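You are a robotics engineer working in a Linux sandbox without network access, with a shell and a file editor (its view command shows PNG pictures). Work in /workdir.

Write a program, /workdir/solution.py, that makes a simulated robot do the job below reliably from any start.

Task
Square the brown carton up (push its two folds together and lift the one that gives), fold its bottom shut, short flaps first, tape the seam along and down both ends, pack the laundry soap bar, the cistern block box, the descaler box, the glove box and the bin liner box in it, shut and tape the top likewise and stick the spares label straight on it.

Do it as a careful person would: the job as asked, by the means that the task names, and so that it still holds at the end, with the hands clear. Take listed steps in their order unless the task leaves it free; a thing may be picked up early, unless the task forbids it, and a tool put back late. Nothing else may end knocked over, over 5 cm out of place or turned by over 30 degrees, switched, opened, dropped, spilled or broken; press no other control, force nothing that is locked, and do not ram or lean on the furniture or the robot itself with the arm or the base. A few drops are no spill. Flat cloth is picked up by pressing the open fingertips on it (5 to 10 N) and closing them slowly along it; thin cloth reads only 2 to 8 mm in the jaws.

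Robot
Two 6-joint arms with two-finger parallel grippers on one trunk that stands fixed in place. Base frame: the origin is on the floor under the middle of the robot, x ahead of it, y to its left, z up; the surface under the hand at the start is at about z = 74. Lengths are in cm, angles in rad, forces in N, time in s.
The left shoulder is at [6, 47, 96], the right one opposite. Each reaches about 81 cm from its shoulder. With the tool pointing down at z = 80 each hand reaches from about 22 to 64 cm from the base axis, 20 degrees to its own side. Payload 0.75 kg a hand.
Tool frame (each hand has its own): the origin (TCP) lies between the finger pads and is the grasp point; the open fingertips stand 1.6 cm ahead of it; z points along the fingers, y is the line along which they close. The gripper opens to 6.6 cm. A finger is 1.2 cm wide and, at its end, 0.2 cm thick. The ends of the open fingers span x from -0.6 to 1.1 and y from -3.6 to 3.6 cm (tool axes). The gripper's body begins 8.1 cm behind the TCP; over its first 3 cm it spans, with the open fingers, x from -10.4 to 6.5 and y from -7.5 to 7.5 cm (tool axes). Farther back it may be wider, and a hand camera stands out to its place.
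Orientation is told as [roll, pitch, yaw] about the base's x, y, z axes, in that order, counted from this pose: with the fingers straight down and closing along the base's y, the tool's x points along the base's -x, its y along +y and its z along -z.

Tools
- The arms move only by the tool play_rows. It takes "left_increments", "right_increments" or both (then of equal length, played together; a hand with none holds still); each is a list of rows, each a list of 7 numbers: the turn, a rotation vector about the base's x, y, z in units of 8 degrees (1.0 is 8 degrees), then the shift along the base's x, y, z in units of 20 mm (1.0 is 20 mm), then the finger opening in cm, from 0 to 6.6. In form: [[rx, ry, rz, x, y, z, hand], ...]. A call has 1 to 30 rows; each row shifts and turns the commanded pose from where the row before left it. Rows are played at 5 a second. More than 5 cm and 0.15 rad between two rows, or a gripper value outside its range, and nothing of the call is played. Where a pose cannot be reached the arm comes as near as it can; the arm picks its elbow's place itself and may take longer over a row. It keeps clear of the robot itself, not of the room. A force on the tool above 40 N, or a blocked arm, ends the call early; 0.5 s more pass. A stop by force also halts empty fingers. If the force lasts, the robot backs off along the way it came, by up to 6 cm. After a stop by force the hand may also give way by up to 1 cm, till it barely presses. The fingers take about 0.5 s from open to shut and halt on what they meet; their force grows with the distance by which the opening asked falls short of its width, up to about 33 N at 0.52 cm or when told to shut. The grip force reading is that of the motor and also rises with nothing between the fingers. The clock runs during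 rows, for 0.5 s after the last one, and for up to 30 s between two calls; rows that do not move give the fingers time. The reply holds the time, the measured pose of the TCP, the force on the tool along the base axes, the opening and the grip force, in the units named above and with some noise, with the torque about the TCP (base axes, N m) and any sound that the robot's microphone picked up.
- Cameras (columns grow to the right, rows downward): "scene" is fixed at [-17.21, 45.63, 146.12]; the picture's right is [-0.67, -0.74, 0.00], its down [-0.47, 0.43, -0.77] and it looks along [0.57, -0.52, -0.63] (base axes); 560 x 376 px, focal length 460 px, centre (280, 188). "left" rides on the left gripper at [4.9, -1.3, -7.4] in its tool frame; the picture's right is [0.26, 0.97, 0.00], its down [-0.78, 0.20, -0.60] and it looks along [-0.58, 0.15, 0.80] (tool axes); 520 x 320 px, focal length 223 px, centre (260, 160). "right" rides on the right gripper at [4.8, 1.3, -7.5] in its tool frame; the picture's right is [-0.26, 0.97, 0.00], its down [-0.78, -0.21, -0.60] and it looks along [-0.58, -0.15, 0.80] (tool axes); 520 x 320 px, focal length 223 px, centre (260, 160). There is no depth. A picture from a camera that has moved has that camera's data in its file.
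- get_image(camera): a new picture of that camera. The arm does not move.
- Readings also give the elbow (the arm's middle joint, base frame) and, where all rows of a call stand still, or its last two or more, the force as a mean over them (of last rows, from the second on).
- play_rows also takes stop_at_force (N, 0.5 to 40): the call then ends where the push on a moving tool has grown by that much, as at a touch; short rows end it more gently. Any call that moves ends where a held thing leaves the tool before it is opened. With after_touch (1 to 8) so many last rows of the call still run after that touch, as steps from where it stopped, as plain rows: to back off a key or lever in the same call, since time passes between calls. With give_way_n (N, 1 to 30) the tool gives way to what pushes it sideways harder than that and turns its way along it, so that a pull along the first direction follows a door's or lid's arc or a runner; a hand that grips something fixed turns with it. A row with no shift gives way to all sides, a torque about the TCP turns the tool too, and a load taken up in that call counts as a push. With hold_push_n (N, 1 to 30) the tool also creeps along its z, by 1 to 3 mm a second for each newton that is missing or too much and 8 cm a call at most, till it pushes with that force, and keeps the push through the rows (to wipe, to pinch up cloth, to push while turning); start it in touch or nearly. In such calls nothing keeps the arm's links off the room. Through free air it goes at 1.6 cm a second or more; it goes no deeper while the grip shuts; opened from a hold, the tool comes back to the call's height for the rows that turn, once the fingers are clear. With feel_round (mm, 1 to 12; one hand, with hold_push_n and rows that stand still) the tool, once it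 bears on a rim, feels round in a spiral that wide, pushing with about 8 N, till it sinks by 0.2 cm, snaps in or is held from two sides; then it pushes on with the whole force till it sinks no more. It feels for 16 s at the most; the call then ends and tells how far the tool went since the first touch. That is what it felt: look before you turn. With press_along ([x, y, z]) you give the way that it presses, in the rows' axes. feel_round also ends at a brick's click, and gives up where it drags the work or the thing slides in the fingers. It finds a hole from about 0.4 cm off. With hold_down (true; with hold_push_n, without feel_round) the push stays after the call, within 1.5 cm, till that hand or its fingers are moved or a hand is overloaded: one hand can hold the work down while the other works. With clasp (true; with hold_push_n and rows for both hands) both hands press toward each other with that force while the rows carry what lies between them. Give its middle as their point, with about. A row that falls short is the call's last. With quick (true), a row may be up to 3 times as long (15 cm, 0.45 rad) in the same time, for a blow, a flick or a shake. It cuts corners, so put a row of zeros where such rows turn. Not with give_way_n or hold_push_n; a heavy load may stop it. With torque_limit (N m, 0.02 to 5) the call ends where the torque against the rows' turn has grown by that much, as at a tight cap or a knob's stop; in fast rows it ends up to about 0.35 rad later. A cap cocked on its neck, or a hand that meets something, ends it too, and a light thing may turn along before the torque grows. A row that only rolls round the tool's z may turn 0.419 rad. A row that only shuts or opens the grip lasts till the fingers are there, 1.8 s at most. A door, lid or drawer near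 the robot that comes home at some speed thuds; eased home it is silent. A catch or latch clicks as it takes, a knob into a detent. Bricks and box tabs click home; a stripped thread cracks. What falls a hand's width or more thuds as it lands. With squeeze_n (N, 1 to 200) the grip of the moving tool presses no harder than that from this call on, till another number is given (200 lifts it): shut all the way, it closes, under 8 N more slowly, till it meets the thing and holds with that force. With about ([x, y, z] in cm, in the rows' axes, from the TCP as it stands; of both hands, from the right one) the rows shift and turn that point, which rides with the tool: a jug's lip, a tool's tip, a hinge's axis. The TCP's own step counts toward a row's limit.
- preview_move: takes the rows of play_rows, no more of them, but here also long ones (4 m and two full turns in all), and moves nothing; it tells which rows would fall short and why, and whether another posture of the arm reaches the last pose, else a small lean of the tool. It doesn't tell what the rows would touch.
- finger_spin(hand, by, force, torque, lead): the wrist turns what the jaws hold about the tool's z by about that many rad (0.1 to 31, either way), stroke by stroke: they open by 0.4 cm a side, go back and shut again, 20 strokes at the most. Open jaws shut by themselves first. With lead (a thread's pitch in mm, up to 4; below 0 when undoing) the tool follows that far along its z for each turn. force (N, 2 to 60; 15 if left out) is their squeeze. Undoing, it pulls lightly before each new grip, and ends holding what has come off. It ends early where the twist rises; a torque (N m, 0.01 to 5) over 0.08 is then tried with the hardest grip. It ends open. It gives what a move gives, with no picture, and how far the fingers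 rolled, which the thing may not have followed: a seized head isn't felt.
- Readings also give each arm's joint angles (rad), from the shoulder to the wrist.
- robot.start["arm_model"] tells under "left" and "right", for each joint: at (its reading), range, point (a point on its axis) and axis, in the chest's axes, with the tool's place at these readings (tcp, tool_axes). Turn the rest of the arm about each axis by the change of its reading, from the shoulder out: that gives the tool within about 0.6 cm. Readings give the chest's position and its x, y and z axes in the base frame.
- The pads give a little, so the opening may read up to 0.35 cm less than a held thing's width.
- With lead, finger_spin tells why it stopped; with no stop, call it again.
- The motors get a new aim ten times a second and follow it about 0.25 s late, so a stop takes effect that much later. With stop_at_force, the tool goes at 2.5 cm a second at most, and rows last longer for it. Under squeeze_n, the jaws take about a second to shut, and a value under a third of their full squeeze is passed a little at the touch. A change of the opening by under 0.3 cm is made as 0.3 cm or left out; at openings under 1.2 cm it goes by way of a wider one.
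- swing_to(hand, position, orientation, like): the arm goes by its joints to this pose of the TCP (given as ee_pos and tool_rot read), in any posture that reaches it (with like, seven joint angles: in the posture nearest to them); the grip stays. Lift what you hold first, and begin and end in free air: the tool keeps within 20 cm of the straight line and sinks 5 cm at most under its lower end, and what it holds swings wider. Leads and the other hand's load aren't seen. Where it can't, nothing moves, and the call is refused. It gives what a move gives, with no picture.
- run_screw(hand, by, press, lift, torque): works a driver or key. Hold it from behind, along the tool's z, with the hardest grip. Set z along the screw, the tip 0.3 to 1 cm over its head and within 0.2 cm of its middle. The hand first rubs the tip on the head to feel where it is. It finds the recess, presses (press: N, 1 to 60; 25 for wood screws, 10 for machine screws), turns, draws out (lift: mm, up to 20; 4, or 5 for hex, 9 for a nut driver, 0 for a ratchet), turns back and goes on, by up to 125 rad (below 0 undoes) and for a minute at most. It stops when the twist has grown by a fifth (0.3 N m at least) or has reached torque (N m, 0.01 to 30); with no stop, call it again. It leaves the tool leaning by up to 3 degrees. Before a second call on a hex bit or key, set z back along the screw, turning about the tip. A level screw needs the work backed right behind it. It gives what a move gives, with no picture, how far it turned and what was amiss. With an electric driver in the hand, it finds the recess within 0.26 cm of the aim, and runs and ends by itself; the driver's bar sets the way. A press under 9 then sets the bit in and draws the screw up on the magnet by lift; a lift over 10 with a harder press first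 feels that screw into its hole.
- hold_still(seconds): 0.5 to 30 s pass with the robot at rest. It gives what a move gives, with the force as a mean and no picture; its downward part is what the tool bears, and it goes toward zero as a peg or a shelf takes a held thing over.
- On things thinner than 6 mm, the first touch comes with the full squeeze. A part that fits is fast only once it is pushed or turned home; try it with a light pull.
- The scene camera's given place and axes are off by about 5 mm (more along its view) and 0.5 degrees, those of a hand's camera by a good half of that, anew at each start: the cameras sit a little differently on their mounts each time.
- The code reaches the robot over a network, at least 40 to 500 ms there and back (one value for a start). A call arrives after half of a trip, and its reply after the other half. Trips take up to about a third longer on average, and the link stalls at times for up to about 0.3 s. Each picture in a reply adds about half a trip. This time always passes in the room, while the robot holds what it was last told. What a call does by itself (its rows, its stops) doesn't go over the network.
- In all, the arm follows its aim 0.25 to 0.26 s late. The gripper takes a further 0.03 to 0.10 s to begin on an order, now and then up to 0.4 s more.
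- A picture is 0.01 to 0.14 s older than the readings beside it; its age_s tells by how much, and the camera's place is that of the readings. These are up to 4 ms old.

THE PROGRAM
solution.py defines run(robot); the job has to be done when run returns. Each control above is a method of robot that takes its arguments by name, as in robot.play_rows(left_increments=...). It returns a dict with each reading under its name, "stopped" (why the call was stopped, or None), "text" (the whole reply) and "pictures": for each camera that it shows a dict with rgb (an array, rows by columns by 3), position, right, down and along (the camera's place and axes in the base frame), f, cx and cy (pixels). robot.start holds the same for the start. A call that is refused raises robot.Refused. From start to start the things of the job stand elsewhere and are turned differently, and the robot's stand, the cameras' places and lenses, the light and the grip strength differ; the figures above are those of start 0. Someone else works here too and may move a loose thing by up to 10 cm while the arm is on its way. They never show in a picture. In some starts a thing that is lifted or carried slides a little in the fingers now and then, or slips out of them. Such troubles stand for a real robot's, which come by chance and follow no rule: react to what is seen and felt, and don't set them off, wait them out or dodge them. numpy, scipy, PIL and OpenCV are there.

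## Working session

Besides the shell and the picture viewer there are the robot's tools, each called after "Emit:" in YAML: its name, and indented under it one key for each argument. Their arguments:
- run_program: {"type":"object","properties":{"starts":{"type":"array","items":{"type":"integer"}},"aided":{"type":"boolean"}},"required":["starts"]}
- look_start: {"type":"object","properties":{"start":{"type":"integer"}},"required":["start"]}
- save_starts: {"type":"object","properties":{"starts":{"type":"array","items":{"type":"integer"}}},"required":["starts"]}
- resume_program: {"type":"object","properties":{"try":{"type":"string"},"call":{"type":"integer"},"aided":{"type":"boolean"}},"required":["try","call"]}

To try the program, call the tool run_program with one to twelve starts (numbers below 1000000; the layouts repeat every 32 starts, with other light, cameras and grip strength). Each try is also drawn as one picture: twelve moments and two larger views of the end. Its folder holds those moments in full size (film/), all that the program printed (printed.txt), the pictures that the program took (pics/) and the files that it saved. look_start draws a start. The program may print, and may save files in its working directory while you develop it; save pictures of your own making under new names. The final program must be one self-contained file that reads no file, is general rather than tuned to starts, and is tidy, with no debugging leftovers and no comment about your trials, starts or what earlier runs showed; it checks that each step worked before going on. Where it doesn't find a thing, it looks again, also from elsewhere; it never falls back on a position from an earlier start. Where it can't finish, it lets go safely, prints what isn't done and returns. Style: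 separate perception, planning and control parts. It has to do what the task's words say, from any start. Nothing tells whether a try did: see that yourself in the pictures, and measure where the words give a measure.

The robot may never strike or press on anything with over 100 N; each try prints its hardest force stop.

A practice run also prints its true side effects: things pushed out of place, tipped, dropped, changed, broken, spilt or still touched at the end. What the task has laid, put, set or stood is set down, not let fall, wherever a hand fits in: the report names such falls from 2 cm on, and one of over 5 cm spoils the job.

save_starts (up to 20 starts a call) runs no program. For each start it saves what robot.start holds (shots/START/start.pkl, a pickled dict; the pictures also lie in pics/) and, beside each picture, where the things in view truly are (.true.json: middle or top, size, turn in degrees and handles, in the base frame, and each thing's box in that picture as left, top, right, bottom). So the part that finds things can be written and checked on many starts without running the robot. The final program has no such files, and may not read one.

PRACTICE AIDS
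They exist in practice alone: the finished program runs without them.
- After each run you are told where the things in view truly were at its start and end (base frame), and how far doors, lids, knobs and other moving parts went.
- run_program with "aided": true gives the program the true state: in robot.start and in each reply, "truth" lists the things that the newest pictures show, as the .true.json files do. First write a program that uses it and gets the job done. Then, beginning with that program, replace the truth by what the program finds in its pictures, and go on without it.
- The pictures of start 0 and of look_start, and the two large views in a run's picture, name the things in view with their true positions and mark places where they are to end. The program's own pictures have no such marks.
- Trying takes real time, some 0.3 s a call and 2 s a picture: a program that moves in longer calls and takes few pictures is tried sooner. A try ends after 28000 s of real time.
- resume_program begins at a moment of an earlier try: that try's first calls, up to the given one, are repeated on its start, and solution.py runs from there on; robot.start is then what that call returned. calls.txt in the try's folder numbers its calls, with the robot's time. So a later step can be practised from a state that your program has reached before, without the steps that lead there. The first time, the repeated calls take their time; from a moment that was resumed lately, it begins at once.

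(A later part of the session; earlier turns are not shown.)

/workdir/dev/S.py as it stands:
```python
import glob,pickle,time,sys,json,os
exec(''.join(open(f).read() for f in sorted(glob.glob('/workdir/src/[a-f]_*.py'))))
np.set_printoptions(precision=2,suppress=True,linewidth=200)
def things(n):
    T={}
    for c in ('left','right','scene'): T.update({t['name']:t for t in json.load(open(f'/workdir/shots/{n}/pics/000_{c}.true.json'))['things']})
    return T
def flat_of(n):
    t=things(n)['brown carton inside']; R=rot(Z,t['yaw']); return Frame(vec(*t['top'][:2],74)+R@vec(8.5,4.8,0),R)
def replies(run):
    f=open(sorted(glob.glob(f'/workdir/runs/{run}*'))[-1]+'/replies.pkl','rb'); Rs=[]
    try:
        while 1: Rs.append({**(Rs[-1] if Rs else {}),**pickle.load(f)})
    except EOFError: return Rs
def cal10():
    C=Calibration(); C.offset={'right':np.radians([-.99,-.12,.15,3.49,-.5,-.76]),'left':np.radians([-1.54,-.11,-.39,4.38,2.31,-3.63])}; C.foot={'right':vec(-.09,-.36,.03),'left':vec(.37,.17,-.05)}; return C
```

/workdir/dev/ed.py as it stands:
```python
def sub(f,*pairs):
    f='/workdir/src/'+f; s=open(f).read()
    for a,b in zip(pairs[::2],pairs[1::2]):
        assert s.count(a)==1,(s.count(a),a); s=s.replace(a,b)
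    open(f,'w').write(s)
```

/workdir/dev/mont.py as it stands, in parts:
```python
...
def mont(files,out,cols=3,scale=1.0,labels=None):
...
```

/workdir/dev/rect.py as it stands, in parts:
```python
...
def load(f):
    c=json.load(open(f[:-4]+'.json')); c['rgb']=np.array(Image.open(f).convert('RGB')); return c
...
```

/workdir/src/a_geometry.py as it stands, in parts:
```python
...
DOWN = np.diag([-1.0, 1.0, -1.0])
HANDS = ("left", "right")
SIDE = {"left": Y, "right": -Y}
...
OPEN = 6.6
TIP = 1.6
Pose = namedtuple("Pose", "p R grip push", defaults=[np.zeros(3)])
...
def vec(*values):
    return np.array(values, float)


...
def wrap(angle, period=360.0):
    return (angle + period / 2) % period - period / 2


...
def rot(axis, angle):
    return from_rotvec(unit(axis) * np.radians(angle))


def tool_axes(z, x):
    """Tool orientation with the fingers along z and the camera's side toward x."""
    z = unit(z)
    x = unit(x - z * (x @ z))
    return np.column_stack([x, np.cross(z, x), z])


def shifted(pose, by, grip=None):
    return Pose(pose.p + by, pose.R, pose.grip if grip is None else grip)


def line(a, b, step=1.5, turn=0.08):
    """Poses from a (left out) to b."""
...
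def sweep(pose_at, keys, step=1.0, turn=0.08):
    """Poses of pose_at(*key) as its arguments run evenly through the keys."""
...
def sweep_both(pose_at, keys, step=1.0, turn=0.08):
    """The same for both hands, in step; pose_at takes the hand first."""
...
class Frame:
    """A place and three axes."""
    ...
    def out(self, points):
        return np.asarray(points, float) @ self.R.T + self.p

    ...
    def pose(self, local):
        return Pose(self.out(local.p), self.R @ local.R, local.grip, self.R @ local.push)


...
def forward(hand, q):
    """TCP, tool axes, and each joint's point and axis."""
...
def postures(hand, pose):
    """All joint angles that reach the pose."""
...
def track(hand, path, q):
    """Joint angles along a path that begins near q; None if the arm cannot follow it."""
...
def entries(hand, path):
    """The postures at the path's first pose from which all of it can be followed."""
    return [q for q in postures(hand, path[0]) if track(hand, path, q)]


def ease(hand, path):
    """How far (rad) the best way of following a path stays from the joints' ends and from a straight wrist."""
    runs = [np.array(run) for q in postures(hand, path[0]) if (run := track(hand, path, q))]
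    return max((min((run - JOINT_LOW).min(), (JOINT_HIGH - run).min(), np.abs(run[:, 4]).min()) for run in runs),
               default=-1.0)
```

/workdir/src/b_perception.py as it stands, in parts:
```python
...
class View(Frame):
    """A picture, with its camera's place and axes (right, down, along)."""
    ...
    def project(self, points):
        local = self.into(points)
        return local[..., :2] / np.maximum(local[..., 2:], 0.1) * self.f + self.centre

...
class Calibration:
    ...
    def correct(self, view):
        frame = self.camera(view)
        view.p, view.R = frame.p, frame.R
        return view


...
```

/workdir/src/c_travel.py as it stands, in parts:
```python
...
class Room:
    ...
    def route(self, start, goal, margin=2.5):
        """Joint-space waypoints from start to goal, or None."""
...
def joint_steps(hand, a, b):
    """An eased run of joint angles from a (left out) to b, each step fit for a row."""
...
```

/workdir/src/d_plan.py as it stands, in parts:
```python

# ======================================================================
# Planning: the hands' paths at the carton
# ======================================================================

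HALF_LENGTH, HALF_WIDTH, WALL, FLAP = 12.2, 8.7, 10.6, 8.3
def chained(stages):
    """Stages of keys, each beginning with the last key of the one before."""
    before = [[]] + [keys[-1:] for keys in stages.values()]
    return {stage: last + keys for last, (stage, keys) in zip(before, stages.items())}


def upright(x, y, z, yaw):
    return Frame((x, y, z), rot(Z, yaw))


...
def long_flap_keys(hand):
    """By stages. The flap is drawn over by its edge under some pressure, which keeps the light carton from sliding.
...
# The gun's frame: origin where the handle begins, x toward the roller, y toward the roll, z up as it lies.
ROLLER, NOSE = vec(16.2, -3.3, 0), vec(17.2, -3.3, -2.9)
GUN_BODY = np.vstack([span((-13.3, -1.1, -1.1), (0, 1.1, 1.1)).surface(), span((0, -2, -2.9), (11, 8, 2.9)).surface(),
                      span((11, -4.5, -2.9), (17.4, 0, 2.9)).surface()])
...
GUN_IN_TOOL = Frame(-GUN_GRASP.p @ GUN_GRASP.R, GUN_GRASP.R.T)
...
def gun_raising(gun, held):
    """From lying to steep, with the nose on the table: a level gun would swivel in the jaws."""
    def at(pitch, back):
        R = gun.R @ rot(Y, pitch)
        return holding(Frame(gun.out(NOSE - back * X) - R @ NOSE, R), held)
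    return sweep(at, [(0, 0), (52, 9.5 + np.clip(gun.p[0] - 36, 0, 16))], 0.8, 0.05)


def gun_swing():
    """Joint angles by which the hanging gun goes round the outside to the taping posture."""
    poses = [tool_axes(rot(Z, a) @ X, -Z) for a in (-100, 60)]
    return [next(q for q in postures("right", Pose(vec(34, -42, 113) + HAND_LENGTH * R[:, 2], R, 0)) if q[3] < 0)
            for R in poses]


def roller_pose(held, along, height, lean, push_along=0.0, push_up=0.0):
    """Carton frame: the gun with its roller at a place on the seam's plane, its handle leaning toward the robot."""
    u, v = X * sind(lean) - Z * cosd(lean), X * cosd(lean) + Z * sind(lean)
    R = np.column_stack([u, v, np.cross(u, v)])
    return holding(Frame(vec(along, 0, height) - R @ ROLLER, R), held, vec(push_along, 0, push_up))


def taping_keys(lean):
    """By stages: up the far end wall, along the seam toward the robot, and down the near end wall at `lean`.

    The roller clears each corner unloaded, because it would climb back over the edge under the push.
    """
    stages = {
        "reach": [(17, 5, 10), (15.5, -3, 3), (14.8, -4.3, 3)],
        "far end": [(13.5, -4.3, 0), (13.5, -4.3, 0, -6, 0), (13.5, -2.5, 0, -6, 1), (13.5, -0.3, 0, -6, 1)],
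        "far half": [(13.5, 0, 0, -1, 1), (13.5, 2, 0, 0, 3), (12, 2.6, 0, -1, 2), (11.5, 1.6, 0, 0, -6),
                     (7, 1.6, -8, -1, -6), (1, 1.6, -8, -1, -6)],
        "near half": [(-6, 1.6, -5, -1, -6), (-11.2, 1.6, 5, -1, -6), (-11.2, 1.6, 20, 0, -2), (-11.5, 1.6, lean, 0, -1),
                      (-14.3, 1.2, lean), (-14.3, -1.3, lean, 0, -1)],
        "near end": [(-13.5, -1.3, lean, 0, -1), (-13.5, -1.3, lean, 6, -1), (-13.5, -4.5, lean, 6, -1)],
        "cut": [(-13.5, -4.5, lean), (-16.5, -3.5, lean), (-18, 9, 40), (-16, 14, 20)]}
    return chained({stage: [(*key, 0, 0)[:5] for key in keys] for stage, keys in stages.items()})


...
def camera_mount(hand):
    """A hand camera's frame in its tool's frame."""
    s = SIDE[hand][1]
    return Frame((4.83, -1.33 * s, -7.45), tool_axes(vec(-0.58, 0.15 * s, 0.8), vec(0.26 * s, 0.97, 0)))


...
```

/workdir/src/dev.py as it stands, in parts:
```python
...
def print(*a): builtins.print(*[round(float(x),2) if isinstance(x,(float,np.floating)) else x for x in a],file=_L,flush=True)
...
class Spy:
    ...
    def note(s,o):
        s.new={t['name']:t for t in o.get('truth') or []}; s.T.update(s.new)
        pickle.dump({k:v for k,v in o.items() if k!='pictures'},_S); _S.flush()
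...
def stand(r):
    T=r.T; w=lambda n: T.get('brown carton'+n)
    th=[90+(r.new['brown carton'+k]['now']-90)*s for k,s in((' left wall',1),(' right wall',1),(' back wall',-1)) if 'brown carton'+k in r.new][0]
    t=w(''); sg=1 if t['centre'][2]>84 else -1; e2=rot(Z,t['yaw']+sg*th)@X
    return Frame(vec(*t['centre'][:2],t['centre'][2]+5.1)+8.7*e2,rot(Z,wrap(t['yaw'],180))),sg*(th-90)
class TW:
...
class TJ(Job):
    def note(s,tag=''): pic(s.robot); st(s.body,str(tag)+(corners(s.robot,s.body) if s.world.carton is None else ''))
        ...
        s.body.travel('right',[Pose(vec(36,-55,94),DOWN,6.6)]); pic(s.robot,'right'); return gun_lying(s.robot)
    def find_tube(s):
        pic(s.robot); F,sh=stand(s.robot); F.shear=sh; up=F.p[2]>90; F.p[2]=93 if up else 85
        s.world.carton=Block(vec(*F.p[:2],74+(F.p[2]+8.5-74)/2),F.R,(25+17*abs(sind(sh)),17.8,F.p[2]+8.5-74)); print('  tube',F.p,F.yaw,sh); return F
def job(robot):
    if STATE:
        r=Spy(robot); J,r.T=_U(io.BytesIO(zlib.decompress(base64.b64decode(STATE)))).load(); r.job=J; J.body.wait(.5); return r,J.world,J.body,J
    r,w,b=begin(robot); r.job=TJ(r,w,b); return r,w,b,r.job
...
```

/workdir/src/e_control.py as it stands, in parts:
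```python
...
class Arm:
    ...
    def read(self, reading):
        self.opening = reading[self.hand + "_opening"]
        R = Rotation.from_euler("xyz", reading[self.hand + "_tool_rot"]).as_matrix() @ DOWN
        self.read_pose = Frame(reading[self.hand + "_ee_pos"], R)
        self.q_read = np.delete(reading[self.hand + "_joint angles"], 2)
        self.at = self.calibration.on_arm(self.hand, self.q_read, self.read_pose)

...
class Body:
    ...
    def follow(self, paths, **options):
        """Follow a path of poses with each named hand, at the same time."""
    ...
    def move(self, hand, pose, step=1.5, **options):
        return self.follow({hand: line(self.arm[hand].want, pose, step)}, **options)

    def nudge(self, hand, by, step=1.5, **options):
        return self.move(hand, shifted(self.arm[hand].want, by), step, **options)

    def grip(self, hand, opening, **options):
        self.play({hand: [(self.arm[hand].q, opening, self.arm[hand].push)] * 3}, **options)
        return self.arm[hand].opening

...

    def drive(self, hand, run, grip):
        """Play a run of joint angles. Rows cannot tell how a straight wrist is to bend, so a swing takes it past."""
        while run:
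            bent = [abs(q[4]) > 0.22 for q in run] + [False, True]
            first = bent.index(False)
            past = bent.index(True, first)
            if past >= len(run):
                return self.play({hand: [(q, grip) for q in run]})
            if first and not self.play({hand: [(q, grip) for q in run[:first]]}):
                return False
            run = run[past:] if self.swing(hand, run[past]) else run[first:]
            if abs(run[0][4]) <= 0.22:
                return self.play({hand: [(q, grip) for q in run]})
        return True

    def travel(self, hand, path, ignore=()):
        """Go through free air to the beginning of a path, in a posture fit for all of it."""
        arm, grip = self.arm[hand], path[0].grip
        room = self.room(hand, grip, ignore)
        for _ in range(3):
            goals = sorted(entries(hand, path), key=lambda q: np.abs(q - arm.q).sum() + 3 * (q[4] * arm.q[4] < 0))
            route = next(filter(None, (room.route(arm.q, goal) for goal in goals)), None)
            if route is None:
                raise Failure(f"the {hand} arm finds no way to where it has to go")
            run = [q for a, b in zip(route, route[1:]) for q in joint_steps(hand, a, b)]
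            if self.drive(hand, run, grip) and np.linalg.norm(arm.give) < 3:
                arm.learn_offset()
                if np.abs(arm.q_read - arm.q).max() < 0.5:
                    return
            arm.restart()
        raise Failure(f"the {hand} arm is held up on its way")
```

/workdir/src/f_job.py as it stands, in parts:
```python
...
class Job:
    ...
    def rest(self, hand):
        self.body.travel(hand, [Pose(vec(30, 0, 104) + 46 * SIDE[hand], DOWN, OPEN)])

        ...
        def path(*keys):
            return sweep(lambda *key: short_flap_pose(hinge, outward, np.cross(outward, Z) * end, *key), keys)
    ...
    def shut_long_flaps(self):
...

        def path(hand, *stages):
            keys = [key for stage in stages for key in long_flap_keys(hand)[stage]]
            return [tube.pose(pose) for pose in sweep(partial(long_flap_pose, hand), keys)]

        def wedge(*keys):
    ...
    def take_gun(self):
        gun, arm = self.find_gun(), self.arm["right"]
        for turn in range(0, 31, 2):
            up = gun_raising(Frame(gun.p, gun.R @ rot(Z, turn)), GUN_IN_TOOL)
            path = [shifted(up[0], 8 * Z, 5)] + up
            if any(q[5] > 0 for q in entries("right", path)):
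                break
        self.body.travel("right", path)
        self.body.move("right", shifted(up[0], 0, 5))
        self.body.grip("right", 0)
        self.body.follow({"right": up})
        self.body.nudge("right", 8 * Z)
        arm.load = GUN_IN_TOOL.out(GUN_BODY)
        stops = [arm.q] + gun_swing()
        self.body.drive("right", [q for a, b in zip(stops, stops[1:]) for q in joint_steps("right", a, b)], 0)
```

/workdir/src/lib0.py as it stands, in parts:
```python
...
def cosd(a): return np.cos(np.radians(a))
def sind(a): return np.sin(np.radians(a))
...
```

```bash
cd /workdir && cat > /tmp/t.py <<'E'
exec(open('/workdir/dev/S.py').read())
H=GUN_IN_TOOL
for F,l in ((upright(34.73,-6.59,93,-1),78),(upright(40,-6.59,84.8,-3),66)):
  for s,ks in taping_keys(l).items():
    for k in ks[1:]: print(s,k[:3],*[q for q in postures('right',F.pose(roller_pose(H,*k)))])
E
python3 /tmp/t.py | uniq | cut -c1-140
```

```text
reach (15.5, -3, 3) [ 0.43  0.56  1.17  1.36  1.08 -1.68] [ 0.43  0.56  1.17 -1.78 -1.08  1.47]
reach (14.8, -4.3, 3) [ 0.44  0.55  1.24  1.39  1.07 -1.73] [ 0.44  0.55  1.24 -1.75 -1.07  1.41]
far end (13.5, -4.3, 0) [ 0.44  0.55  1.25  1.39  1.08 -1.69] [ 0.44  0.55  1.25 -1.75 -1.08  1.45]
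far end (13.5, -2.5, 0) [ 0.44  0.54  1.21  1.36  1.09 -1.63] [ 0.44  0.54  1.21 -1.78 -1.09  1.51]
far end (13.5, -0.3, 0) [ 0.44  0.52  1.16  1.33  1.1  -1.56] [ 0.44  0.52  1.16 -1.81 -1.1   1.58]
far half (13.5, 0, 0) [ 0.44  0.52  1.15  1.33  1.1  -1.55] [ 0.44  0.52  1.15 -1.81 -1.1   1.59]
far half (13.5, 2, 0) [ 0.44  0.52  1.09  1.3   1.12 -1.48] [ 0.44  0.52  1.09 -1.84 -1.12  1.66]
far half (12, 2.6, 0) [ 0.45  0.46  1.16  1.3   1.1  -1.49] [ 0.45  0.46  1.16 -1.84 -1.1   1.65]
far half (11.5, 1.6, 0) [ 0.46  0.45  1.22  1.32  1.09 -1.54] [ 0.46  0.45  1.22 -1.82 -1.09  1.6 ]
far half (7, 1.6, -8) [ 0.47  0.41  1.31  1.35  1.1  -1.45] [ 0.47  0.41  1.31 -1.79 -1.1   1.69]
far half (1, 1.6, -8) [ 0.54  0.23  1.57  1.41  1.02 -1.54] [ 0.54  0.23  1.57 -1.74 -1.02  1.6 ]
near half (-6, 1.6, -5) [ 0.66  0.01  1.85  1.47  0.88 -1.65] [ 0.66  0.01  1.85 -1.67 -0.88  1.5 ]
near half (-11.2, 1.6, 5) [ 0.87 -0.2   2.07  1.53  0.64 -1.81] [ 0.87 -0.2   2.07 -1.61 -0.64  1.34]
near half (-11.2, 1.6, 20) [ 1.05 -0.31  2.18  1.66  0.4  -2.13] [ 1.05 -0.31  2.18 -1.48 -0.4   1.01]
near half (-11.5, 1.6, 78) [ 1.79 -0.06  2.53 -2.52  0.95  1.41] [ 1.79 -0.06  2.53  0.62 -0.95 -1.74]
near half (-14.3, 1.2, 78) [ 1.91 -0.02  2.51 -2.39  1.    1.35] [ 1.91 -0.02  2.51  0.75 -1.   -1.79]
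near half (-14.3, -1.3, 78) [ 1.91  0.07  2.53 -2.44  1.09  1.43] [ 1.91  0.07  2.53  0.7  -1.09 -1.71]
near end (-13.5, -1.3, 78) [ 1.88  0.07  2.54 -2.47  1.08  1.45] [ 1.88  0.07  2.54  0.67 -1.08 -1.69]
near end (-13.5, -4.5, 78) [ 1.88  0.2   2.55 -2.51  1.19  1.55] [ 1.88  0.2   2.55  0.63 -1.19 -1.6 ]
cut (-13.5, -4.5, 78) [ 1.88  0.2   2.55 -2.51  1.19  1.55] [ 1.88  0.2   2.55  0.63 -1.19 -1.6 ]
cut (-16.5, -3.5, 78) [ 1.99  0.18  2.51 -2.38  1.17  1.46] [ 1.99  0.18  2.51  0.77 -1.17 -1.68]
cut (-18, 9, 40) [ 1.66 -0.45  2.14 -1.29  0.28  0.62] [ 1.66 -0.45  2.14  1.85 -0.28 -2.52]
cut (-16, 14, 20) [ 1.24 -0.41  1.85  0.53  0.44 -0.91] [ 1.24 -0.41  1.85 -2.61 -0.44  2.23]
reach (15.5, -3, 3) [ 0.39  0.8   1.03  1.41  1.07 -1.78] [ 0.39  0.8   1.03 -1.73 -1.07  1.36]
reach (14.8, -4.3, 3) [ 0.39  0.79  1.09  1.44  1.06 -1.84] [ 0.39  0.79  1.09 -1.7  -1.06  1.3 ]
far end (13.5, -4.3, 0) [ 0.39  0.79  1.1   1.44  1.07 -1.8 ] [ 0.39  0.79  1.1  -1.7  -1.07  1.35]
far end (13.5, -2.5, 0) [ 0.39  0.76  1.08  1.42  1.08 -1.75] [ 0.39  0.76  1.08 -1.73 -1.08  1.39]
far end (13.5, -0.3, 0) [ 0.39  0.74  1.05  1.39  1.09 -1.68] [ 0.39  0.74  1.05 -1.75 -1.09  1.46]
far half (13.5, 0, 0) [ 0.39  0.74  1.04  1.38  1.09 -1.68] [ 0.39  0.74  1.04 -1.76 -1.09  1.47]
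far half (13.5, 2, 0) [ 0.39  0.72  1.    1.36  1.1  -1.62] [ 0.39  0.72  1.   -1.79 -1.1   1.53]
far half (12, 2.6, 0) [ 0.41  0.66  1.1   1.37  1.08 -1.65] [ 0.41  0.66  1.1  -1.77 -1.08  1.5 ]
far half (11.5, 1.6, 0) [ 0.41  0.65  1.15  1.39  1.07 -1.69] [ 0.41  0.65  1.15 -1.75 -1.07  1.45]
far half (7, 1.6, -8) [ 0.42  0.61  1.24  1.42  1.09 -1.61] [ 0.42  0.61  1.24 -1.72 -1.09  1.53]
far half (1, 1.6, -8) [ 0.48  0.44  1.54  1.51  1.02 -1.75] [ 0.48  0.44  1.54 -1.63 -1.02  1.39]
near half (-6, 1.6, -5) [ 0.59  0.23  1.85  1.63  0.91 -1.93] [ 0.59  0.23  1.85 -1.51 -0.91  1.21]
near half (-11.2, 1.6, 5) [ 0.76  0.03  2.11  1.83  0.73 -2.23] [ 0.76  0.03  2.11 -1.31 -0.73  0.91]
near half (-11.2, 1.6, 20) [ 0.92 -0.08  2.26  2.12  0.58 -2.69] [ 0.92 -0.08  2.26 -1.02 -0.58  0.45]
near half (-11.5, 1.6, 66) [ 1.49  0.11  2.54 -2.88  0.98  1.86] [ 1.49  0.11  2.54  0.26 -0.98 -1.29]
near half (-14.3, 1.2, 66) [ 1.61  0.12  2.54 -2.75  1.02  1.8 ] [ 1.61  0.12  2.54  0.39 -1.02 -1.34]
near half (-14.3, -1.3, 66) [ 1.61  0.23  2.54 -2.77  1.12  1.84] [ 1.61  0.23  2.54  0.37 -1.12 -1.3 ]
near end (-13.5, -1.3, 66) [ 1.58  0.23  2.55 -2.81  1.11  1.86] [ 1.58  0.23  2.55  0.33 -1.11 -1.28]
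near end (-13.5, -4.5, 66) [ 1.58  0.37  2.54 -2.83  1.24  1.9 ] [ 1.58  0.37  2.54  0.32 -1.24 -1.24]
cut (-13.5, -4.5, 66) [ 1.58  0.37  2.54 -2.83  1.24  1.9 ] [ 1.58  0.37  2.54  0.32 -1.24 -1.24]
cut (-16.5, -3.5, 66) [ 1.7   0.33  2.53 -2.69  1.21  1.85] [ 1.7   0.33  2.53  0.46 -1.21 -1.29]
cut (-18, 9, 40) [ 1.45 -0.32  2.33 -2.73  0.26  2.05] [ 1.45 -0.32  2.33  0.41 -0.26 -1.09]
cut (-16, 14, 20) [ 1.08 -0.32  2.05  1.29  0.35 -1.72] [ 1.08 -0.32  2.05 -1.85 -0.35  1.42]
```

```bash
cd /workdir && PYTHONPATH=dev python3 - <<'E'
from ed import sub
sub('d_plan.py','(-16.5, -3.5, lean), (-18, 9, 40), (-16, 14, 20)]','(-16.5, -3.5, lean), (-18, 9, lean)]')
E
dev/b k 062 127
```

```text
(no output)
```

Emit:
resume_program:
  try: "062_start10"
  call: 127
  aided: true

```text
start 10: the program ran to its end; ended at 407 s after 66 calls; force stops 0; side effects: sp gun is still touched; picture: runs/073_start10/film.png
truly, at the start (base frame, cm): brown carton middle [38.3, -12.6, 74.2], turned -81.0 degrees; laundry soap bar middle [36.8, 33.6, 75.7], turned 66.0 degrees; brown carton inside top [33.6, -13.3, 82.8], turned -81.0 degrees; cistern block box middle [28.8, 13.2, 75.5], turned -10.0 degrees; descaler box middle [25.2, 26.7, 75.8], turned -92.0 degrees; glove box middle [28.2, -46.0, 75.9], turned 1.0 degrees; bin liner box middle [47.2, -48.7, 76.0], turned 1.0 degrees; spares label middle [44.1, 13.5, 81.5], turned -108.0 degrees; brown carton back bottom flap middle [31.3, -30.8, 75.2], turned to 0.0 degrees (shut 90.0, open 0.0); brown carton back wall middle [40.9, -29.3, 75.2], turned to 178.0 degrees (shut 90.0, open 0.0); brown carton front bottom flap middle [28.7, -14.0, 74.2], turned to 0.0 degrees (shut 90.0, open 0.0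); brown carton left bottom flap middle [28.6, -10.5, 74.9], turned to 0.0 degrees (shut 90.0, open 0.0); brown carton left wall middle [37.7, -9.1, 74.9], turned to 2.0 degrees (shut 90.0, open 0.0); brown carton back top flap middle [50.4, -27.9, 75.2], turned to 0.0 degrees (shut 90.0, open 0.0); brown carton front top flap middle [47.8, -11.1, 74.2], turned to 0.0 degrees (shut 90.0, open 0.0); brown carton left top flap middle [46.9, -7.7, 74.9], turned to 0.0 degrees (shut 90.0, open 0.0)
truly, at the end (base frame, cm): brown carton middle [35.0, 3.1, 87.9], turned -177.0 degrees; laundry soap bar middle [36.8, 33.6, 75.7], turned 66.0 degrees; brown carton inside top [35.4, -5.5, 92.6], turned -177.0 degrees; cistern block box middle [28.8, 13.2, 75.5], turned -10.0 degrees; descaler box middle [25.2, 26.7, 75.8], turned -92.0 degrees; glove box middle [28.2, -46.0, 75.9], turned 1.0 degrees; bin liner box middle [47.2, -48.7, 76.0], turned 1.0 degrees; spares label middle [44.0, 13.8, 81.5], turned -110.0 degrees; red tape gun middle [4.0, -6.0, 110.4], turned 0.0 degrees; brown carton right bottom flap middle [27.3, -6.1, 92.8], turned to 90.0 degrees (shut 90.0, open 0.0); brown carton right wall middle [23.0, -6.1, 87.9], turned to 87.9 degrees (shut 90.0, open 0.0); brown carton front bottom flap middle [35.2, -1.2, 93.2], turned to 90.3 degrees (shut 90.0, open 0.0); brown carton back bottom flap middle [35.0, -9.9, 93.2], turned to 90.2 degrees (shut 90.0, open 0.0); brown carton right top flap middle [23.0, -6.1, 78.7], turned to 0.1 degrees (shut 90.0, open 0.0); brown carton front top flap middle [35.0, 3.0, 78.3], turned to 1.7 degrees (shut 90.0, open 0.0); brown carton left bottom flap middle [43.0, -5.0, 92.8], turned to 90.0 degrees (shut 90.0,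 open 0.0)
truly, parts that move: brown carton back bottom flap turns from 90 (shut) to 0 (open) degrees: 0 at the start, 0 to 90.3 on the way, 90.2 at the end; brown carton back wall turns from 90 (shut) to 0 (open) degrees: 178 at the start, 92.1 to 178 on the way, 92.1 at the end; brown carton front bottom flap turns from 90 (shut) to 0 (open) degrees: 0 at the start, 0 to 90.3 on the way, 90.3 at the end; brown carton left bottom flap turns from 90 (shut) to 0 (open) degrees: 0 at the start, 0 to 90 on the way, 90 at the end; brown carton left wall turns from 90 (shut) to 0 (open) degrees: 2 at the start, 2 to 87.9 on the way, 87.9 at the end; brown carton back top flap turns from 90 (shut) to 0 (open) degrees: 0 at the start, -0.1 to 1.2 on the way, -0 at the end; brown carton front top flap turns from 90 (shut) to 0 (open) degrees: 0 at the start, 0 to 1.7 on the way, 1.7 at the end; brown carton left top flap turns from 90 (shut) to 0 (open) degrees: 0 at the start, -0.1 to 0 on the way, -0.1 at the end
```

```bash
cd /workdir && dev/l 150; dev/v 3 1 -3:
```

```text
/workdir/runs/073_start10 193 407.2 s get_image
146 (13.5, -4.3, 0, 0, 0) [13.5  0.1 -4.5] [13.7 -1.1 -4.5] 0 2.17 -0.03 [34.3, -15.2, 87.9]
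  ! 147 ['heard: rip']
148 (13.5, -4.3, 0, -6, 0) [11.7  1.  -4.4] [13.5 -0.2 -4.6] 5 2.32 -0.96 [34.3, -15.1, 87.9]
  ! 149 ['heard: rip']
150 (13.5, -2.5, 0, -6, 1) [11.5  1.1 -2.5] [13.5 -0.2 -2.8] 5 2.32 -0.78 [34.3, -15.1, 87.9]
  ! 151 ['heard: rip']
152 (13.5, -0.3, 0, -6, 1) [11.4  1.1 -0.3] [13.5 -0.2 -0.7] 5 2.32 -0.81 [34.3, -15.1, 87.9]
  ! 153 ['heard: rip']
  ! 154 ['heard: rip, rip, rip, rip']
  ! 156 ['heard: rip, rip, rip, rip']
157 (-6, 1.6, -5, -1, -6) [-6.3  0.1  1.9] [-6.4 -0.2  1.6] -5 2.17 0.23 [34.3, -15.1, 87.9]
  ! 158 ['heard: rip, rip']
159 (-11.2, 1.6, 5, -1, -6) [-11.7   0.    1.9] [-11.7  -0.4   1.7] 5 2.17 0.12 [34.3, -15.1, 87.9]
161 (-11.2, 1.6, 20, 0, -2) [-11.3   0.2   2.2] [-11.1  -0.2   2. ] 21 2.17 0.17 [34.3, -15.1, 87.9]
164 (-11.5, 1.6, 78, 0, -1) [-11.7   0.1   2. ] [-11.4  -0.3   2.1] 77 2.17 0.32 [34.3, -15.1, 87.9]
166 (-14.3, 1.2, 78, 0, 0) [-14.5   0.3   2.1] [-14.2  -0.1   2.2] 78 2.17 0.35 [34.3, -15.1, 87.9]
168 (-14.3, -1.3, 78, 0, -1) [-14.7   0.3  -0.8] [-14.5  -0.   -0.8] 77 2.17 0.36 [34.3, -15.1, 87.9]
170 (-13.5, -1.3, 78, 0, -1) [-14.2   0.3  -1.2] [-13.9  -0.1  -1.1] 77 2.17 0.36 [34.3, -15.1, 87.9]
  ! 171 ['heard: rip']
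172 (-13.5, -1.3, 78, 6, -1) [-13.2   0.1  -0.9] [-13.2  -0.3  -1.3] 75 2.2 0.77 [35.3, -14.6, 87.9]
  ! 173 ['heard: rip']
174 (-13.5, -4.5, 78, 6, -1) [-13.   -0.   -3.6] [-13.2  -0.5  -4.3] 75 2.24 0.81 [35.3, -14.6, 87.9]
176 (-13.5, -4.5, 78, 0, 0) [-13.6   0.   -3.6] [-13.7  -0.4  -4.4] 75 2.24 0.23 [35.3, -14.6, 87.9]
178 (-16.5, -3.5, 78, 0, 0) [-16.7   0.3  -2.5] [-16.9  -0.   -3.2] 75 2.24 0.24 [35.3, -14.6, 87.9]
  ! 180 ['heard: snap']
181 (-18, 9, 78, 0, 0) [-18.3   0.4   9.7] [-18.4   0.    9. ] 75 2.24 0.2 [35.3, -14.6, 87.9]
/workdir/runs/073_start10 3
```

View /workdir/v/a.png

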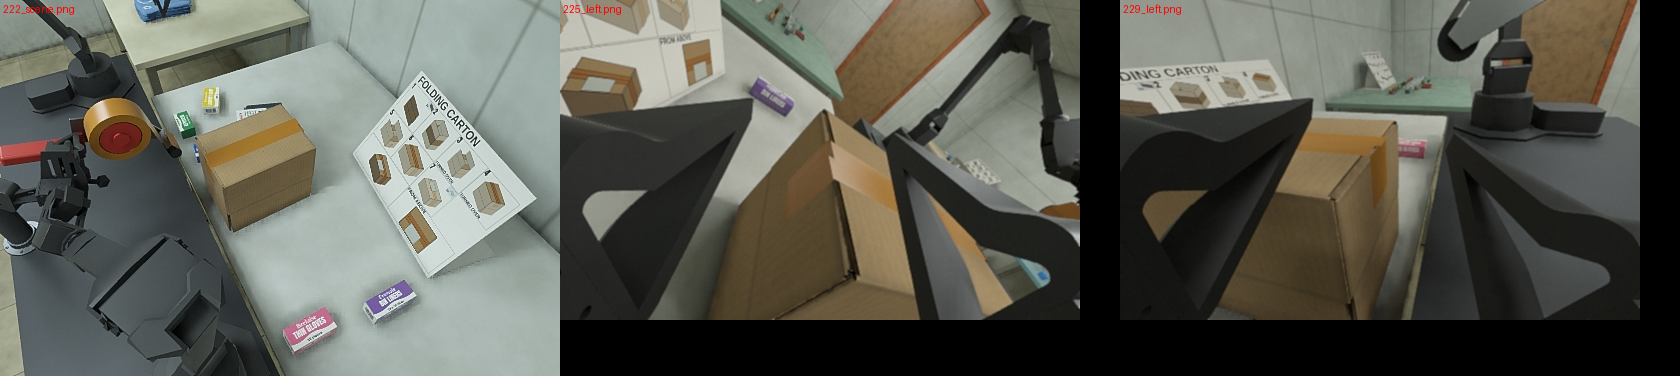

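```bash
cd /workdir && cat >> dev/S.py <<'E'
def run_view(run,name,C=None):
    from PIL import Image
    f=sorted(glob.glob(f'/workdir/runs/{run}*'))[-1]+'/pics/'+name; j=json.load(open(f+'.json')); j['rgb']=np.array(Image.open(f+'.png').convert('RGB')); cam=name.split('_')[1]; q=None
    if cam!='scene':
        def d(r):
            R=Rotation.from_euler('xyz',r[cam+'_tool_rot']).as_matrix()@DOWN; return np.linalg.norm(R@camera_mount(cam).p+r[cam+'_ee_pos']-j['position'])
        q=np.delete(min(replies(run),key=d)[cam+'_joint angles'],2)
    v=View(cam,j,q); return C.correct(v) if C else v
def rectify(v,o,u,w,nu,nw,s=20):
    g=np.mgrid[0:nw*s,0:nu*s]/s; P=o+g[1][...,None]*u+g[0][...,None]*w; m=v.project(P).astype(np.float32); return cv2.remap(v.rgb,m[...,0],m[...,1],cv2.INTER_LINEAR)
def show(ims,cols=3,sc=1,names=None):
    sys.path.insert(0,'/workdir/dev'); from mont import mont; from PIL import Image
    mont([Image.fromarray(np.ascontiguousarray(i)) for i in ims],'/workdir/v/a.png',cols,sc,names or ['']*len(ims))
E
python3 - <<'E'
exec(open('/workdir/dev/S.py').read())
F=upright(35.2,-5.6,93,4); o=[]
for n,e in(('225_left',1),('229_left',-1)):
    v=run_view('073',n,cal10()); im=rectify(v,F.out((12.4*e,-9,1)),F.R[:,1],-Z,18,12)
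    for k in range(12): cv2.line(im,(0,20*k),(15 if (k-1)%5 else 40,20*k),(255,255,255))
    o.append(im)
show(o,2)
E
```

```text
(no output)
```

View /workdir/v/a.png

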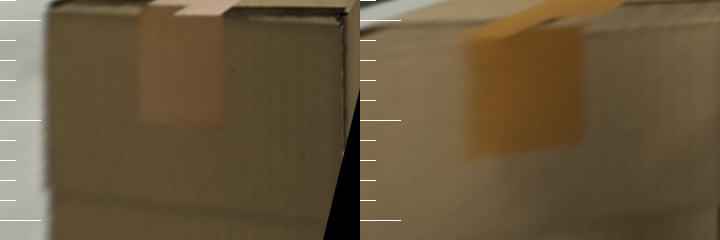

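```bash
cd /workdir && PYTHONPATH=dev python3 - <<'E'
from ed import sub
sub('d_plan.py','''

# ======================================================================
# Planning: the tape gun''','''

def clasp_pose(hand, x, y, z, yaw, roll, gap, squeeze, slope=38):
    """Both open fingertips on the long wall of the hand's side, x, y, z being midway between the hands."""
    side, tilt = SIDE[hand], slope * cosd(roll)
    along = -side * cosd(tilt) - Z * sind(tilt)
    tips = side * (HALF_WIDTH + 0.2 + 0.5 * abs(sind(tilt)) + gap)
    local = Pose(tips - TIP * along, tool_axes(along, Z), OPEN, -squeeze * side)
    return Frame((x, y, z), rot(Z, yaw) @ rot(Y, roll)).pose(local)


def turning_keys(tube, goal, way):
    """By stages, from the carton standing on its top flaps to the carton standing on its bottom at the goal."""
    start, end = tube.p - 7.2 * Z, goal.p + 7.7 * Z
    high = [vec(*p[:2], goal.p[2] + 21) for p in (start, end)]
    return chained({
        "reach": [(*start + 7 * Z, tube.yaw, 0, 3, 0), (*start, tube.yaw, 0, 1.2, 0)],
        "clasp": [(*start, tube.yaw, 0, 0, 0), (*start, tube.yaw, 0, 0, 7)],
        "turn": [(*high[0], tube.yaw, 0, 0, 7), (*high[1], goal.yaw, 180 * way, 0, 7), (*end, goal.yaw, 180 * way, 0, 7)],
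        "leave": [(*end, goal.yaw, 180 * way, 0, 0), (*end, goal.yaw, 180 * way, 1.2, 0),
                  (*end + 8 * Z, goal.yaw, 180 * way, 3, 0)]})


# ======================================================================
# Planning: the tape gun''')
E
cat > /tmp/t.py <<'E'
exec(open('/workdir/dev/S.py').read())
for (x,y,gx) in ((35,-6,39),(38,0,42),(38,-12,42)):
 for sl in (25,38):
  for way in (1,-1):
    K=turning_keys(upright(x,y,93,0),upright(gx,y,74,0),way); P=sweep_both(partial(clasp_pose,slope=sl),sum(K.values(),[]))
    print(x,y,sl,way,[round(ease(h,P[h]),2) for h in HANDS],[[(q[3:],track(h,P[h],q)[-1][3:]) for q in entries(h,P[h])] for h in HANDS] if x==35 and sl==38 else '')
E
python3 /tmp/t.py
```

```text
35 -6 25 1 [np.float64(0.44), np.float64(0.3)] 
35 -6 25 -1 [np.float64(0.42), np.float64(0.29)] 
35 -6 38 1 [np.float64(0.44), np.float64(0.28)] [[(array([-1.9 , -0.7 , -1.79]), array([-1.88, -0.74,  1.27]))], [(array([-1.94, -0.9 , -2.01]), array([-1.92, -0.91,  1.05]))]]
35 -6 38 -1 [np.float64(0.4), np.float64(0.55)] [[(array([1.24, 0.7 , 1.35]), array([ 1.26,  0.74, -1.87]))], [(array([1.2 , 0.9 , 1.13]), array([ 1.23,  0.91, -2.09]))]]
38 0 25 1 [np.float64(0.4), np.float64(0.4)] 
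38 0 25 -1 [np.float64(0.43), np.float64(0.43)] 
38 0 38 1 [np.float64(0.37), np.float64(0.37)] 
38 0 38 -1 [np.float64(0.55), np.float64(0.55)] 
38 -12 25 1 [np.float64(0.36), np.float64(0.2)] 
38 -12 25 -1 [np.float64(0.36), np.float64(0.33)] 
38 -12 38 1 [np.float64(0.38), np.float64(0.17)] 
38 -12 38 -1 [np.float64(0.35), np.float64(0.54)] 
```

```bash
cd /workdir && PYTHONPATH=dev python3 - <<'E'
from ed import sub
sub('e_control.py','''    def drive(self, hand, run, grip):
        """Play a run of joint angles. Rows cannot tell how a straight wrist is to bend, so a swing takes it past."""
''','''    def drive(self, hand, stops, grip):
        """Go through joint-space stops. Rows cannot tell how a straight wrist is to bend, so a swing takes it past."""
        run = [q for a, b in zip([self.arm[hand].q, *stops], stops) for q in joint_steps(hand, a, b)]
''','''            run = [q for a, b in zip(route, route[1:]) for q in joint_steps(hand, a, b)]
            if self.drive(hand, run, grip) and''','''            if self.drive(hand, route[1:], grip) and''')
sub('f_job.py','''        arm.load = GUN_IN_TOOL.out(GUN_BODY)
        stops = [arm.q] + gun_swing()
        self.body.drive("right", [q for a, b in zip(stops, stops[1:]) for q in joint_steps("right", a, b)], 0)
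''','''        arm.load = GUN_IN_TOOL.out(GUN_BODY)
        self.gun_home = Frame(gun.p, gun.R @ rot(Z, turn)), arm.q
        self.body.drive("right", gun_swing(), 0)

    def put_gun_back(self):
        arm, (home, over_home) = self.arm["right"], self.gun_home
        outside, taping = gun_swing()
        self.body.travel("right", [Pose(*forward("right", taping)[:2], 0)], ignore=[GUN])
        self.body.drive("right", [taping, outside, over_home], 0)
        down = gun_raising(home, self.gun_in_hand())[::-1]
        self.body.move("right", shifted(down[0], 3 * Z), free=True)
        self.body.follow({"right": down})
        self.body.grip("right", 5)
        arm.load, arm.contact = None, np.zeros(3)
        self.body.nudge("right", 8 * Z)

    def tape_seam(self, tube, lean):
        arm, keys = self.arm["right"], taping_keys(lean)

        def path(*stages):
            held = self.gun_in_hand()
            arm.contact = held.out(ROLLER)
            stroke = sweep(partial(roller_pose, held), [key for stage in stages for key in keys[stage]], 0.4, 0.05)
            return [tube.pose(pose) for pose in stroke]

        def braced(stage):
            """The holding hand takes up most of the roller's push on an end wall."""
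            stroke, hold = path(stage), self.arm["left"].want
            against = [hold._replace(push=hold.push - (pose.push @ tube.R[:, 0]) * 0.6 * tube.R[:, 0]
                                     - abs(pose.push @ tube.R[:, 0]) * 0.5 * Z) for pose in stroke]
            self.body.follow({"right": stroke, "left": against})
            self.note(stage)
        self.body.travel("right", path(*keys), ignore=[GUN])
        self.body.follow({"right": path("reach")}, free=True)
        braced("far end")
        self.body.follow({"right": path("far half")})
        self.body.follow({"left": long_flap_path(tube, "left", "aside")})
        self.body.follow({"right": path("near half")})
        braced("near end")
        self.body.follow({"right": path("cut")})
        self.body.nudge("left", 7 * Z + 3 * Y)

    def turn_over(self, tube, goal):
        keys = turning_keys(tube, goal, -1)
        for hand in HANDS:
            self.body.travel(hand, sweep(partial(clasp_pose, hand), sum(keys.values(), [])))
        for stage in keys:
          for k in zip(keys[stage], keys[stage][1:]):
            self.body.follow(sweep_both(clasp_pose, k), free=stage == "reach"); self.note(stage)
''','''        def path(hand, *stages):
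            keys = [key for stage in stages for key in long_flap_keys(hand)[stage]]
            return [tube.pose(pose) for pose in sweep(partial(long_flap_pose, hand), keys)]
''','''        def path(hand, *stages):
            return long_flap_path(tube, hand, *stages)
''')
sub('d_plan.py','''

def clasp_pose''','''

def long_flap_path(tube, hand, *stages):
    keys = [key for stage in stages for key in long_flap_keys(hand)[stage]]
    return [tube.pose(pose) for pose in sweep(partial(long_flap_pose, hand), keys)]


def clasp_pose''','''(13.5, -0.3, 0, -6, 1)],
        "far half": [(13.5, 0, 0, -1, 1), (13.5, 2, 0, 0, 3), (12, 2.6, 0, -1, 2), (11.5, 1.6, 0, 0, -6),
                     (7, 1.6, -8, -1, -6), (1, 1.6, -8, -1, -6)],''','''(13.5, -0.3, 0, -6, 1),
                    (13.5, 0, 0, 0, 1)],
        "far half": [(13.5, 2, 0, 0, 3), (12, 2.6, 0, -1, 2), (11.5, 1.6, 0, 0, -6), (7, 1.6, -8, -1, -6),
                     (1, 1.6, -8, -1, -6)],''','''(-13.5, -4.5, lean, 6, -1)],
        "cut": [(-13.5, -4.5, lean), (''','''(-13.5, -4.8, lean, 6, -1),
                     (-13.5, -4.8, lean)],
        "cut": [(''','ROLLER, NOSE = ','GUN = "red tape gun"\nROLLER, NOSE = ')
sub('dev.py','''    def find_tube(s):''','''    def gun_in_hand(s): return GUN_IN_TOOL
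    def find_tube(s):''')
E
dev/b 062 127 <<'E'
def run(robot):
    r,w,b,J=job(robot); J.take_gun(); J.tape_seam(J.F,78); J.rest('left'); J.put_gun_back(); print('gun back',r.n)
    J.turn_over(J.find_tube(),upright(40,-6,74,-3)); print(r.n); J.find_tube(); J.rest('left'); J.rest('right'); J.find_tube(); print(r.n)
E
```

```text
(no output)
```

Emit:
resume_program:
  try: "062_start10"
  call: 127
  aided: true

```text
start 10: the program ran to its end; ended at 414 s after 45 calls; force stops 0; side effects: none; picture: runs/074_start10/film.png
truly, at the start (base frame, cm): brown carton middle [38.3, -12.6, 74.2], turned -81.0 degrees; laundry soap bar middle [36.8, 33.6, 75.7], turned 66.0 degrees; brown carton inside top [33.6, -13.3, 82.8], turned -81.0 degrees; cistern block box middle [28.8, 13.2, 75.5], turned -10.0 degrees; descaler box middle [25.2, 26.7, 75.8], turned -92.0 degrees; glove box middle [28.2, -46.0, 75.9], turned 1.0 degrees; bin liner box middle [47.2, -48.7, 76.0], turned 1.0 degrees; spares label middle [44.1, 13.5, 81.5], turned -108.0 degrees; brown carton back bottom flap middle [31.3, -30.8, 75.2], turned to 0.0 degrees (shut 90.0, open 0.0); brown carton back wall middle [40.9, -29.3, 75.2], turned to 178.0 degrees (shut 90.0, open 0.0); brown carton front bottom flap middle [28.7, -14.0, 74.2], turned to 0.0 degrees (shut 90.0, open 0.0); brown carton left bottom flap middle [28.6, -10.5, 74.9], turned to 0.0 degrees (shut 90.0, open 0.0); brown carton left wall middle [37.7, -9.1, 74.9], turned to 2.0 degrees (shut 90.0, open 0.0); brown carton back top flap middle [50.4, -27.9, 75.2], turned to 0.0 degrees (shut 90.0, open 0.0); brown carton front top flap middle [47.8, -11.1, 74.2], turned to 0.0 degrees (shut 90.0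, open 0.0); brown carton left top flap middle [46.9, -7.7, 74.9], turned to 0.0 degrees (shut 90.0, open 0.0)
truly, at the end (base frame, cm): laundry soap bar middle [36.8, 33.6, 75.7], turned 66.0 degrees; brown carton inside top [35.0, -6.3, 92.6], turned 179.0 degrees; cistern block box middle [28.8, 13.2, 75.5], turned -10.0 degrees; descaler box middle [25.2, 26.7, 75.8], turned -92.0 degrees; glove box middle [28.2, -46.0, 75.9], turned 1.0 degrees; bin liner box middle [47.2, -48.7, 76.0], turned 1.0 degrees; spares label middle [44.0, 13.8, 81.5], turned -110.0 degrees; red tape gun middle [44.3, -60.1, 76.9], turned 2.0 degrees
truly, parts that move: brown carton back bottom flap turns from 90 (shut) to 0 (open) degrees: 0 at the start, 0 to 90.3 on the way, 90.2 at the end; brown carton back wall turns from 90 (shut) to 0 (open) degrees: 178 at the start, 92.1 to 178 on the way, 92.1 at the end; brown carton front bottom flap turns from 90 (shut) to 0 (open) degrees: 0 at the start, 0 to 90.3 on the way, 90.3 at the end; brown carton left bottom flap turns from 90 (shut) to 0 (open) degrees: 0 at the start, 0 to 90 on the way, 90 at the end; brown carton left wall turns from 90 (shut) to 0 (open) degrees: 2 at the start, 2 to 2 on the way, 2 at the end; brown carton back top flap turns from 90 (shut) to 0 (open) degrees: 0 at the start, 0 to 0.6 on the way, 0.3 at the end; brown carton front top flap turns from 90 (shut) to 0 (open) degrees: 0 at the start, 0 to 0 on the way, 0 at the end; brown carton left top flap turns from 90 (shut) to 0 (open) degrees: 0 at the start, 0 to 0 on the way, 0 at the end
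```

```bash
cd /workdir && dev/l 150; dev/z 5 300 38 -6 88 28 -12:-2
```

```text
/workdir/runs/074_start10 172 414.4 s get_image
  ! 145 ['heard: rip, rip, rip']
  C146 far end l[ 0.1 -0.  -0.3] r[0.2 0.1 0.3] None None None bb=90 fb=90 lb=90 rb=90 bw=92
  ! 147 ['heard: rip']
  ! 148 ['heard: rip, rip, rip']
  ! 150 ['heard: rip, rip, rip, rip, rip']
  ! 151 ['heard: rip']
  ! 154 ['heard: rip, rip']
  C155 near end l[-0.1 -0.1 -0.3] r[-0.  -0.1  0.7] None None None bb=90 fb=90 lb=90 rb=90 bw=92
  ! 157 ['heard: snap']
gun back 171
EXC IndexError('list index out of range') [('run', 1183), ('find_tube', 1157), ('stand', 1124)]
```

```bash
cd /workdir && dev/b 074 171 <<'E'
def run(robot):
    r,w,b,J=job(robot); J.rest('right')
    J.turn_over(J.find_tube(),upright(40,-6,74,-3)); print(r.n); J.find_tube(); J.rest('left'); J.rest('right'); J.find_tube(); print(r.n)
E
```

```text
(no output)
```

Emit:
resume_program:
  try: "074_start10"
  call: 171
  aided: true

```text
start 10: the program ran to its end; ended at 426 s after 4 calls; force stops 0; side effects: none; picture: runs/075_start10/film.png
truly, at the start (base frame, cm): brown carton middle [38.3, -12.6, 74.2], turned -81.0 degrees; laundry soap bar middle [36.8, 33.6, 75.7], turned 66.0 degrees; brown carton inside top [33.6, -13.3, 82.8], turned -81.0 degrees; cistern block box middle [28.8, 13.2, 75.5], turned -10.0 degrees; descaler box middle [25.2, 26.7, 75.8], turned -92.0 degrees; glove box middle [28.2, -46.0, 75.9], turned 1.0 degrees; bin liner box middle [47.2, -48.7, 76.0], turned 1.0 degrees; spares label middle [44.1, 13.5, 81.5], turned -108.0 degrees; brown carton back bottom flap middle [31.3, -30.8, 75.2], turned to 0.0 degrees (shut 90.0, open 0.0); brown carton back wall middle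 [40.9, -29.3, 75.2], turned to 178.0 degrees (shut 90.0, open 0.0); brown carton front bottom flap middle [28.7, -14.0, 74.2], turned to 0.0 degrees (shut 90.0, open 0.0); brown carton left bottom flap middle [28.6, -10.5, 74.9], turned to 0.0 degrees (shut 90.0, open 0.0); brown carton left wall middle [37.7, -9.1, 74.9], turned to 2.0 degrees (shut 90.0, open 0.0); brown carton back top flap middle [50.4, -27.9, 75.2], turned to 0.0 degrees (shut 90.0, open 0.0); brown carton front top flap middle [47.8, -11.1, 74.2], turned to 0.0 degrees (shut 90.0, open 0.0); brown carton left top flap middle [46.9, -7.7, 74.9], turned to 0.0 degrees (shut 90.0, open 0.0)
truly, at the end (base frame, cm): laundry soap bar middle [36.8, 33.6, 75.7], turned 66.0 degrees; brown carton inside top [35.0, -6.3, 92.6], turned 179.0 degrees; cistern block box middle [28.8, 13.2, 75.5], turned -10.0 degrees; descaler box middle [25.2, 26.7, 75.8], turned -92.0 degrees; glove box middle [28.2, -46.0, 75.9], turned 1.0 degrees; bin liner box middle [47.2, -48.7, 76.0], turned 1.0 degrees; spares label middle [44.0, 13.8, 81.5], turned -110.0 degrees; red tape gun middle [44.3, -60.1, 76.9], turned 2.0 degrees; brown carton back wall middle [34.3, -15.0, 87.9], turned to 92.1 degrees (shut 90.0, open 0.0); brown carton back bottom flap middle [34.4, -10.7, 93.2], turned to 90.2 degrees (shut 90.0, open 0.0); brown carton back top flap middle [34.3, -15.0, 78.3], turned to 0.3 degrees (shut 90.0, open 0.0); brown carton right bottom flap middle [26.9, -6.3, 92.8], turned to 90.0 degrees (shut 90.0, open 0.0); brown carton left bottom flap middle [42.6, -6.3, 92.8], turned to 90.0 degrees (shut 90.0, open 0.0); brown carton right wall middle [22.5, -6.1, 87.9], turned to 87.9 degrees (shut 90.0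, open 0.0)
truly, parts that move: brown carton back bottom flap turns from 90 (shut) to 0 (open) degrees: 0 at the start, 0 to 90.3 on the way, 90.2 at the end; brown carton back wall turns from 90 (shut) to 0 (open) degrees: 178 at the start, 92.1 to 178 on the way, 92.1 at the end; brown carton front bottom flap turns from 90 (shut) to 0 (open) degrees: 0 at the start, 0 to 90.3 on the way, 90.3 at the end; brown carton left bottom flap turns from 90 (shut) to 0 (open) degrees: 0 at the start, 0 to 90 on the way, 90 at the end; brown carton left wall turns from 90 (shut) to 0 (open) degrees: 2 at the start, 2 to 2 on the way, 2 at the end; brown carton back top flap turns from 90 (shut) to 0 (open) degrees: 0 at the start, 0 to 0.7 on the way, 0.3 at the end; brown carton front top flap turns from 90 (shut) to 0 (open) degrees: 0 at the start, 0 to 0 on the way, 0 at the end; brown carton left top flap turns from 90 (shut) to 0 (open) degrees: 0 at the start, 0 to 0 on the way, 0 at the end
```

```bash
cd /workdir && dev/l 150; dev/z 5 300 38 -6 88 28 -12:-2
```

```text
/workdir/runs/075_start10 175 425.6 s get_image
EXC TypeError("'NoneType' object is not subscriptable") [('run', 1183), ('find_tube', 1157), ('stand', 1125)]Traceback (most recent call last):
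  File "/workdir/dev/z", line 13, in <module>
    mont(ims,'/workdir/v/a.png',cols,1,[os.path.basename(x) for x in f])
    ~~~~^^^^^^^^^^^^^^^^^^^^^^^^^^^^^^^^^^^^^^^^^^^^^^^^^^^^^^^^^^^^^^^^
  File "/workdir/dev/mont.py", line 5, in mont
    w=int(max(i.width for i in ims)*scale);h=int(max(i.height for i in ims)*scale)
          ~~~^^^^^^^^^^^^^^^^^^^^^^
ValueError: max() iterable argument is empty
```

```bash
cd /workdir && PYTHONPATH=dev python3 - <<'E'
from ed import sub
sub('dev.py',''' if 'brown carton'+k in r.new][0]
    t=w(''); sg=1 if t['centre'][2]>84 else -1; e2=rot(Z,t['yaw']+sg*th)@X
    return Frame(vec(*t['centre'][:2],t['centre'][2]+5.1)+8.7*e2,rot(Z,wrap(t['yaw'],180))),sg*(th-90)''',''' if 'brown carton'+k in r.new]; th=(th+[90])[0]
    t=w(' inside'); sg=1 if t['top'][2]>90 else -1; e2=rot(Z,t['yaw']+sg*th)@X-rot(Z,t['yaw']+sg*90)@X
    return Frame(t['top']+8.7*e2,rot(Z,wrap(t['yaw'],180))),sg*(th-90)''')
E
dev/b k 074 171
```

```text
(no output)
```

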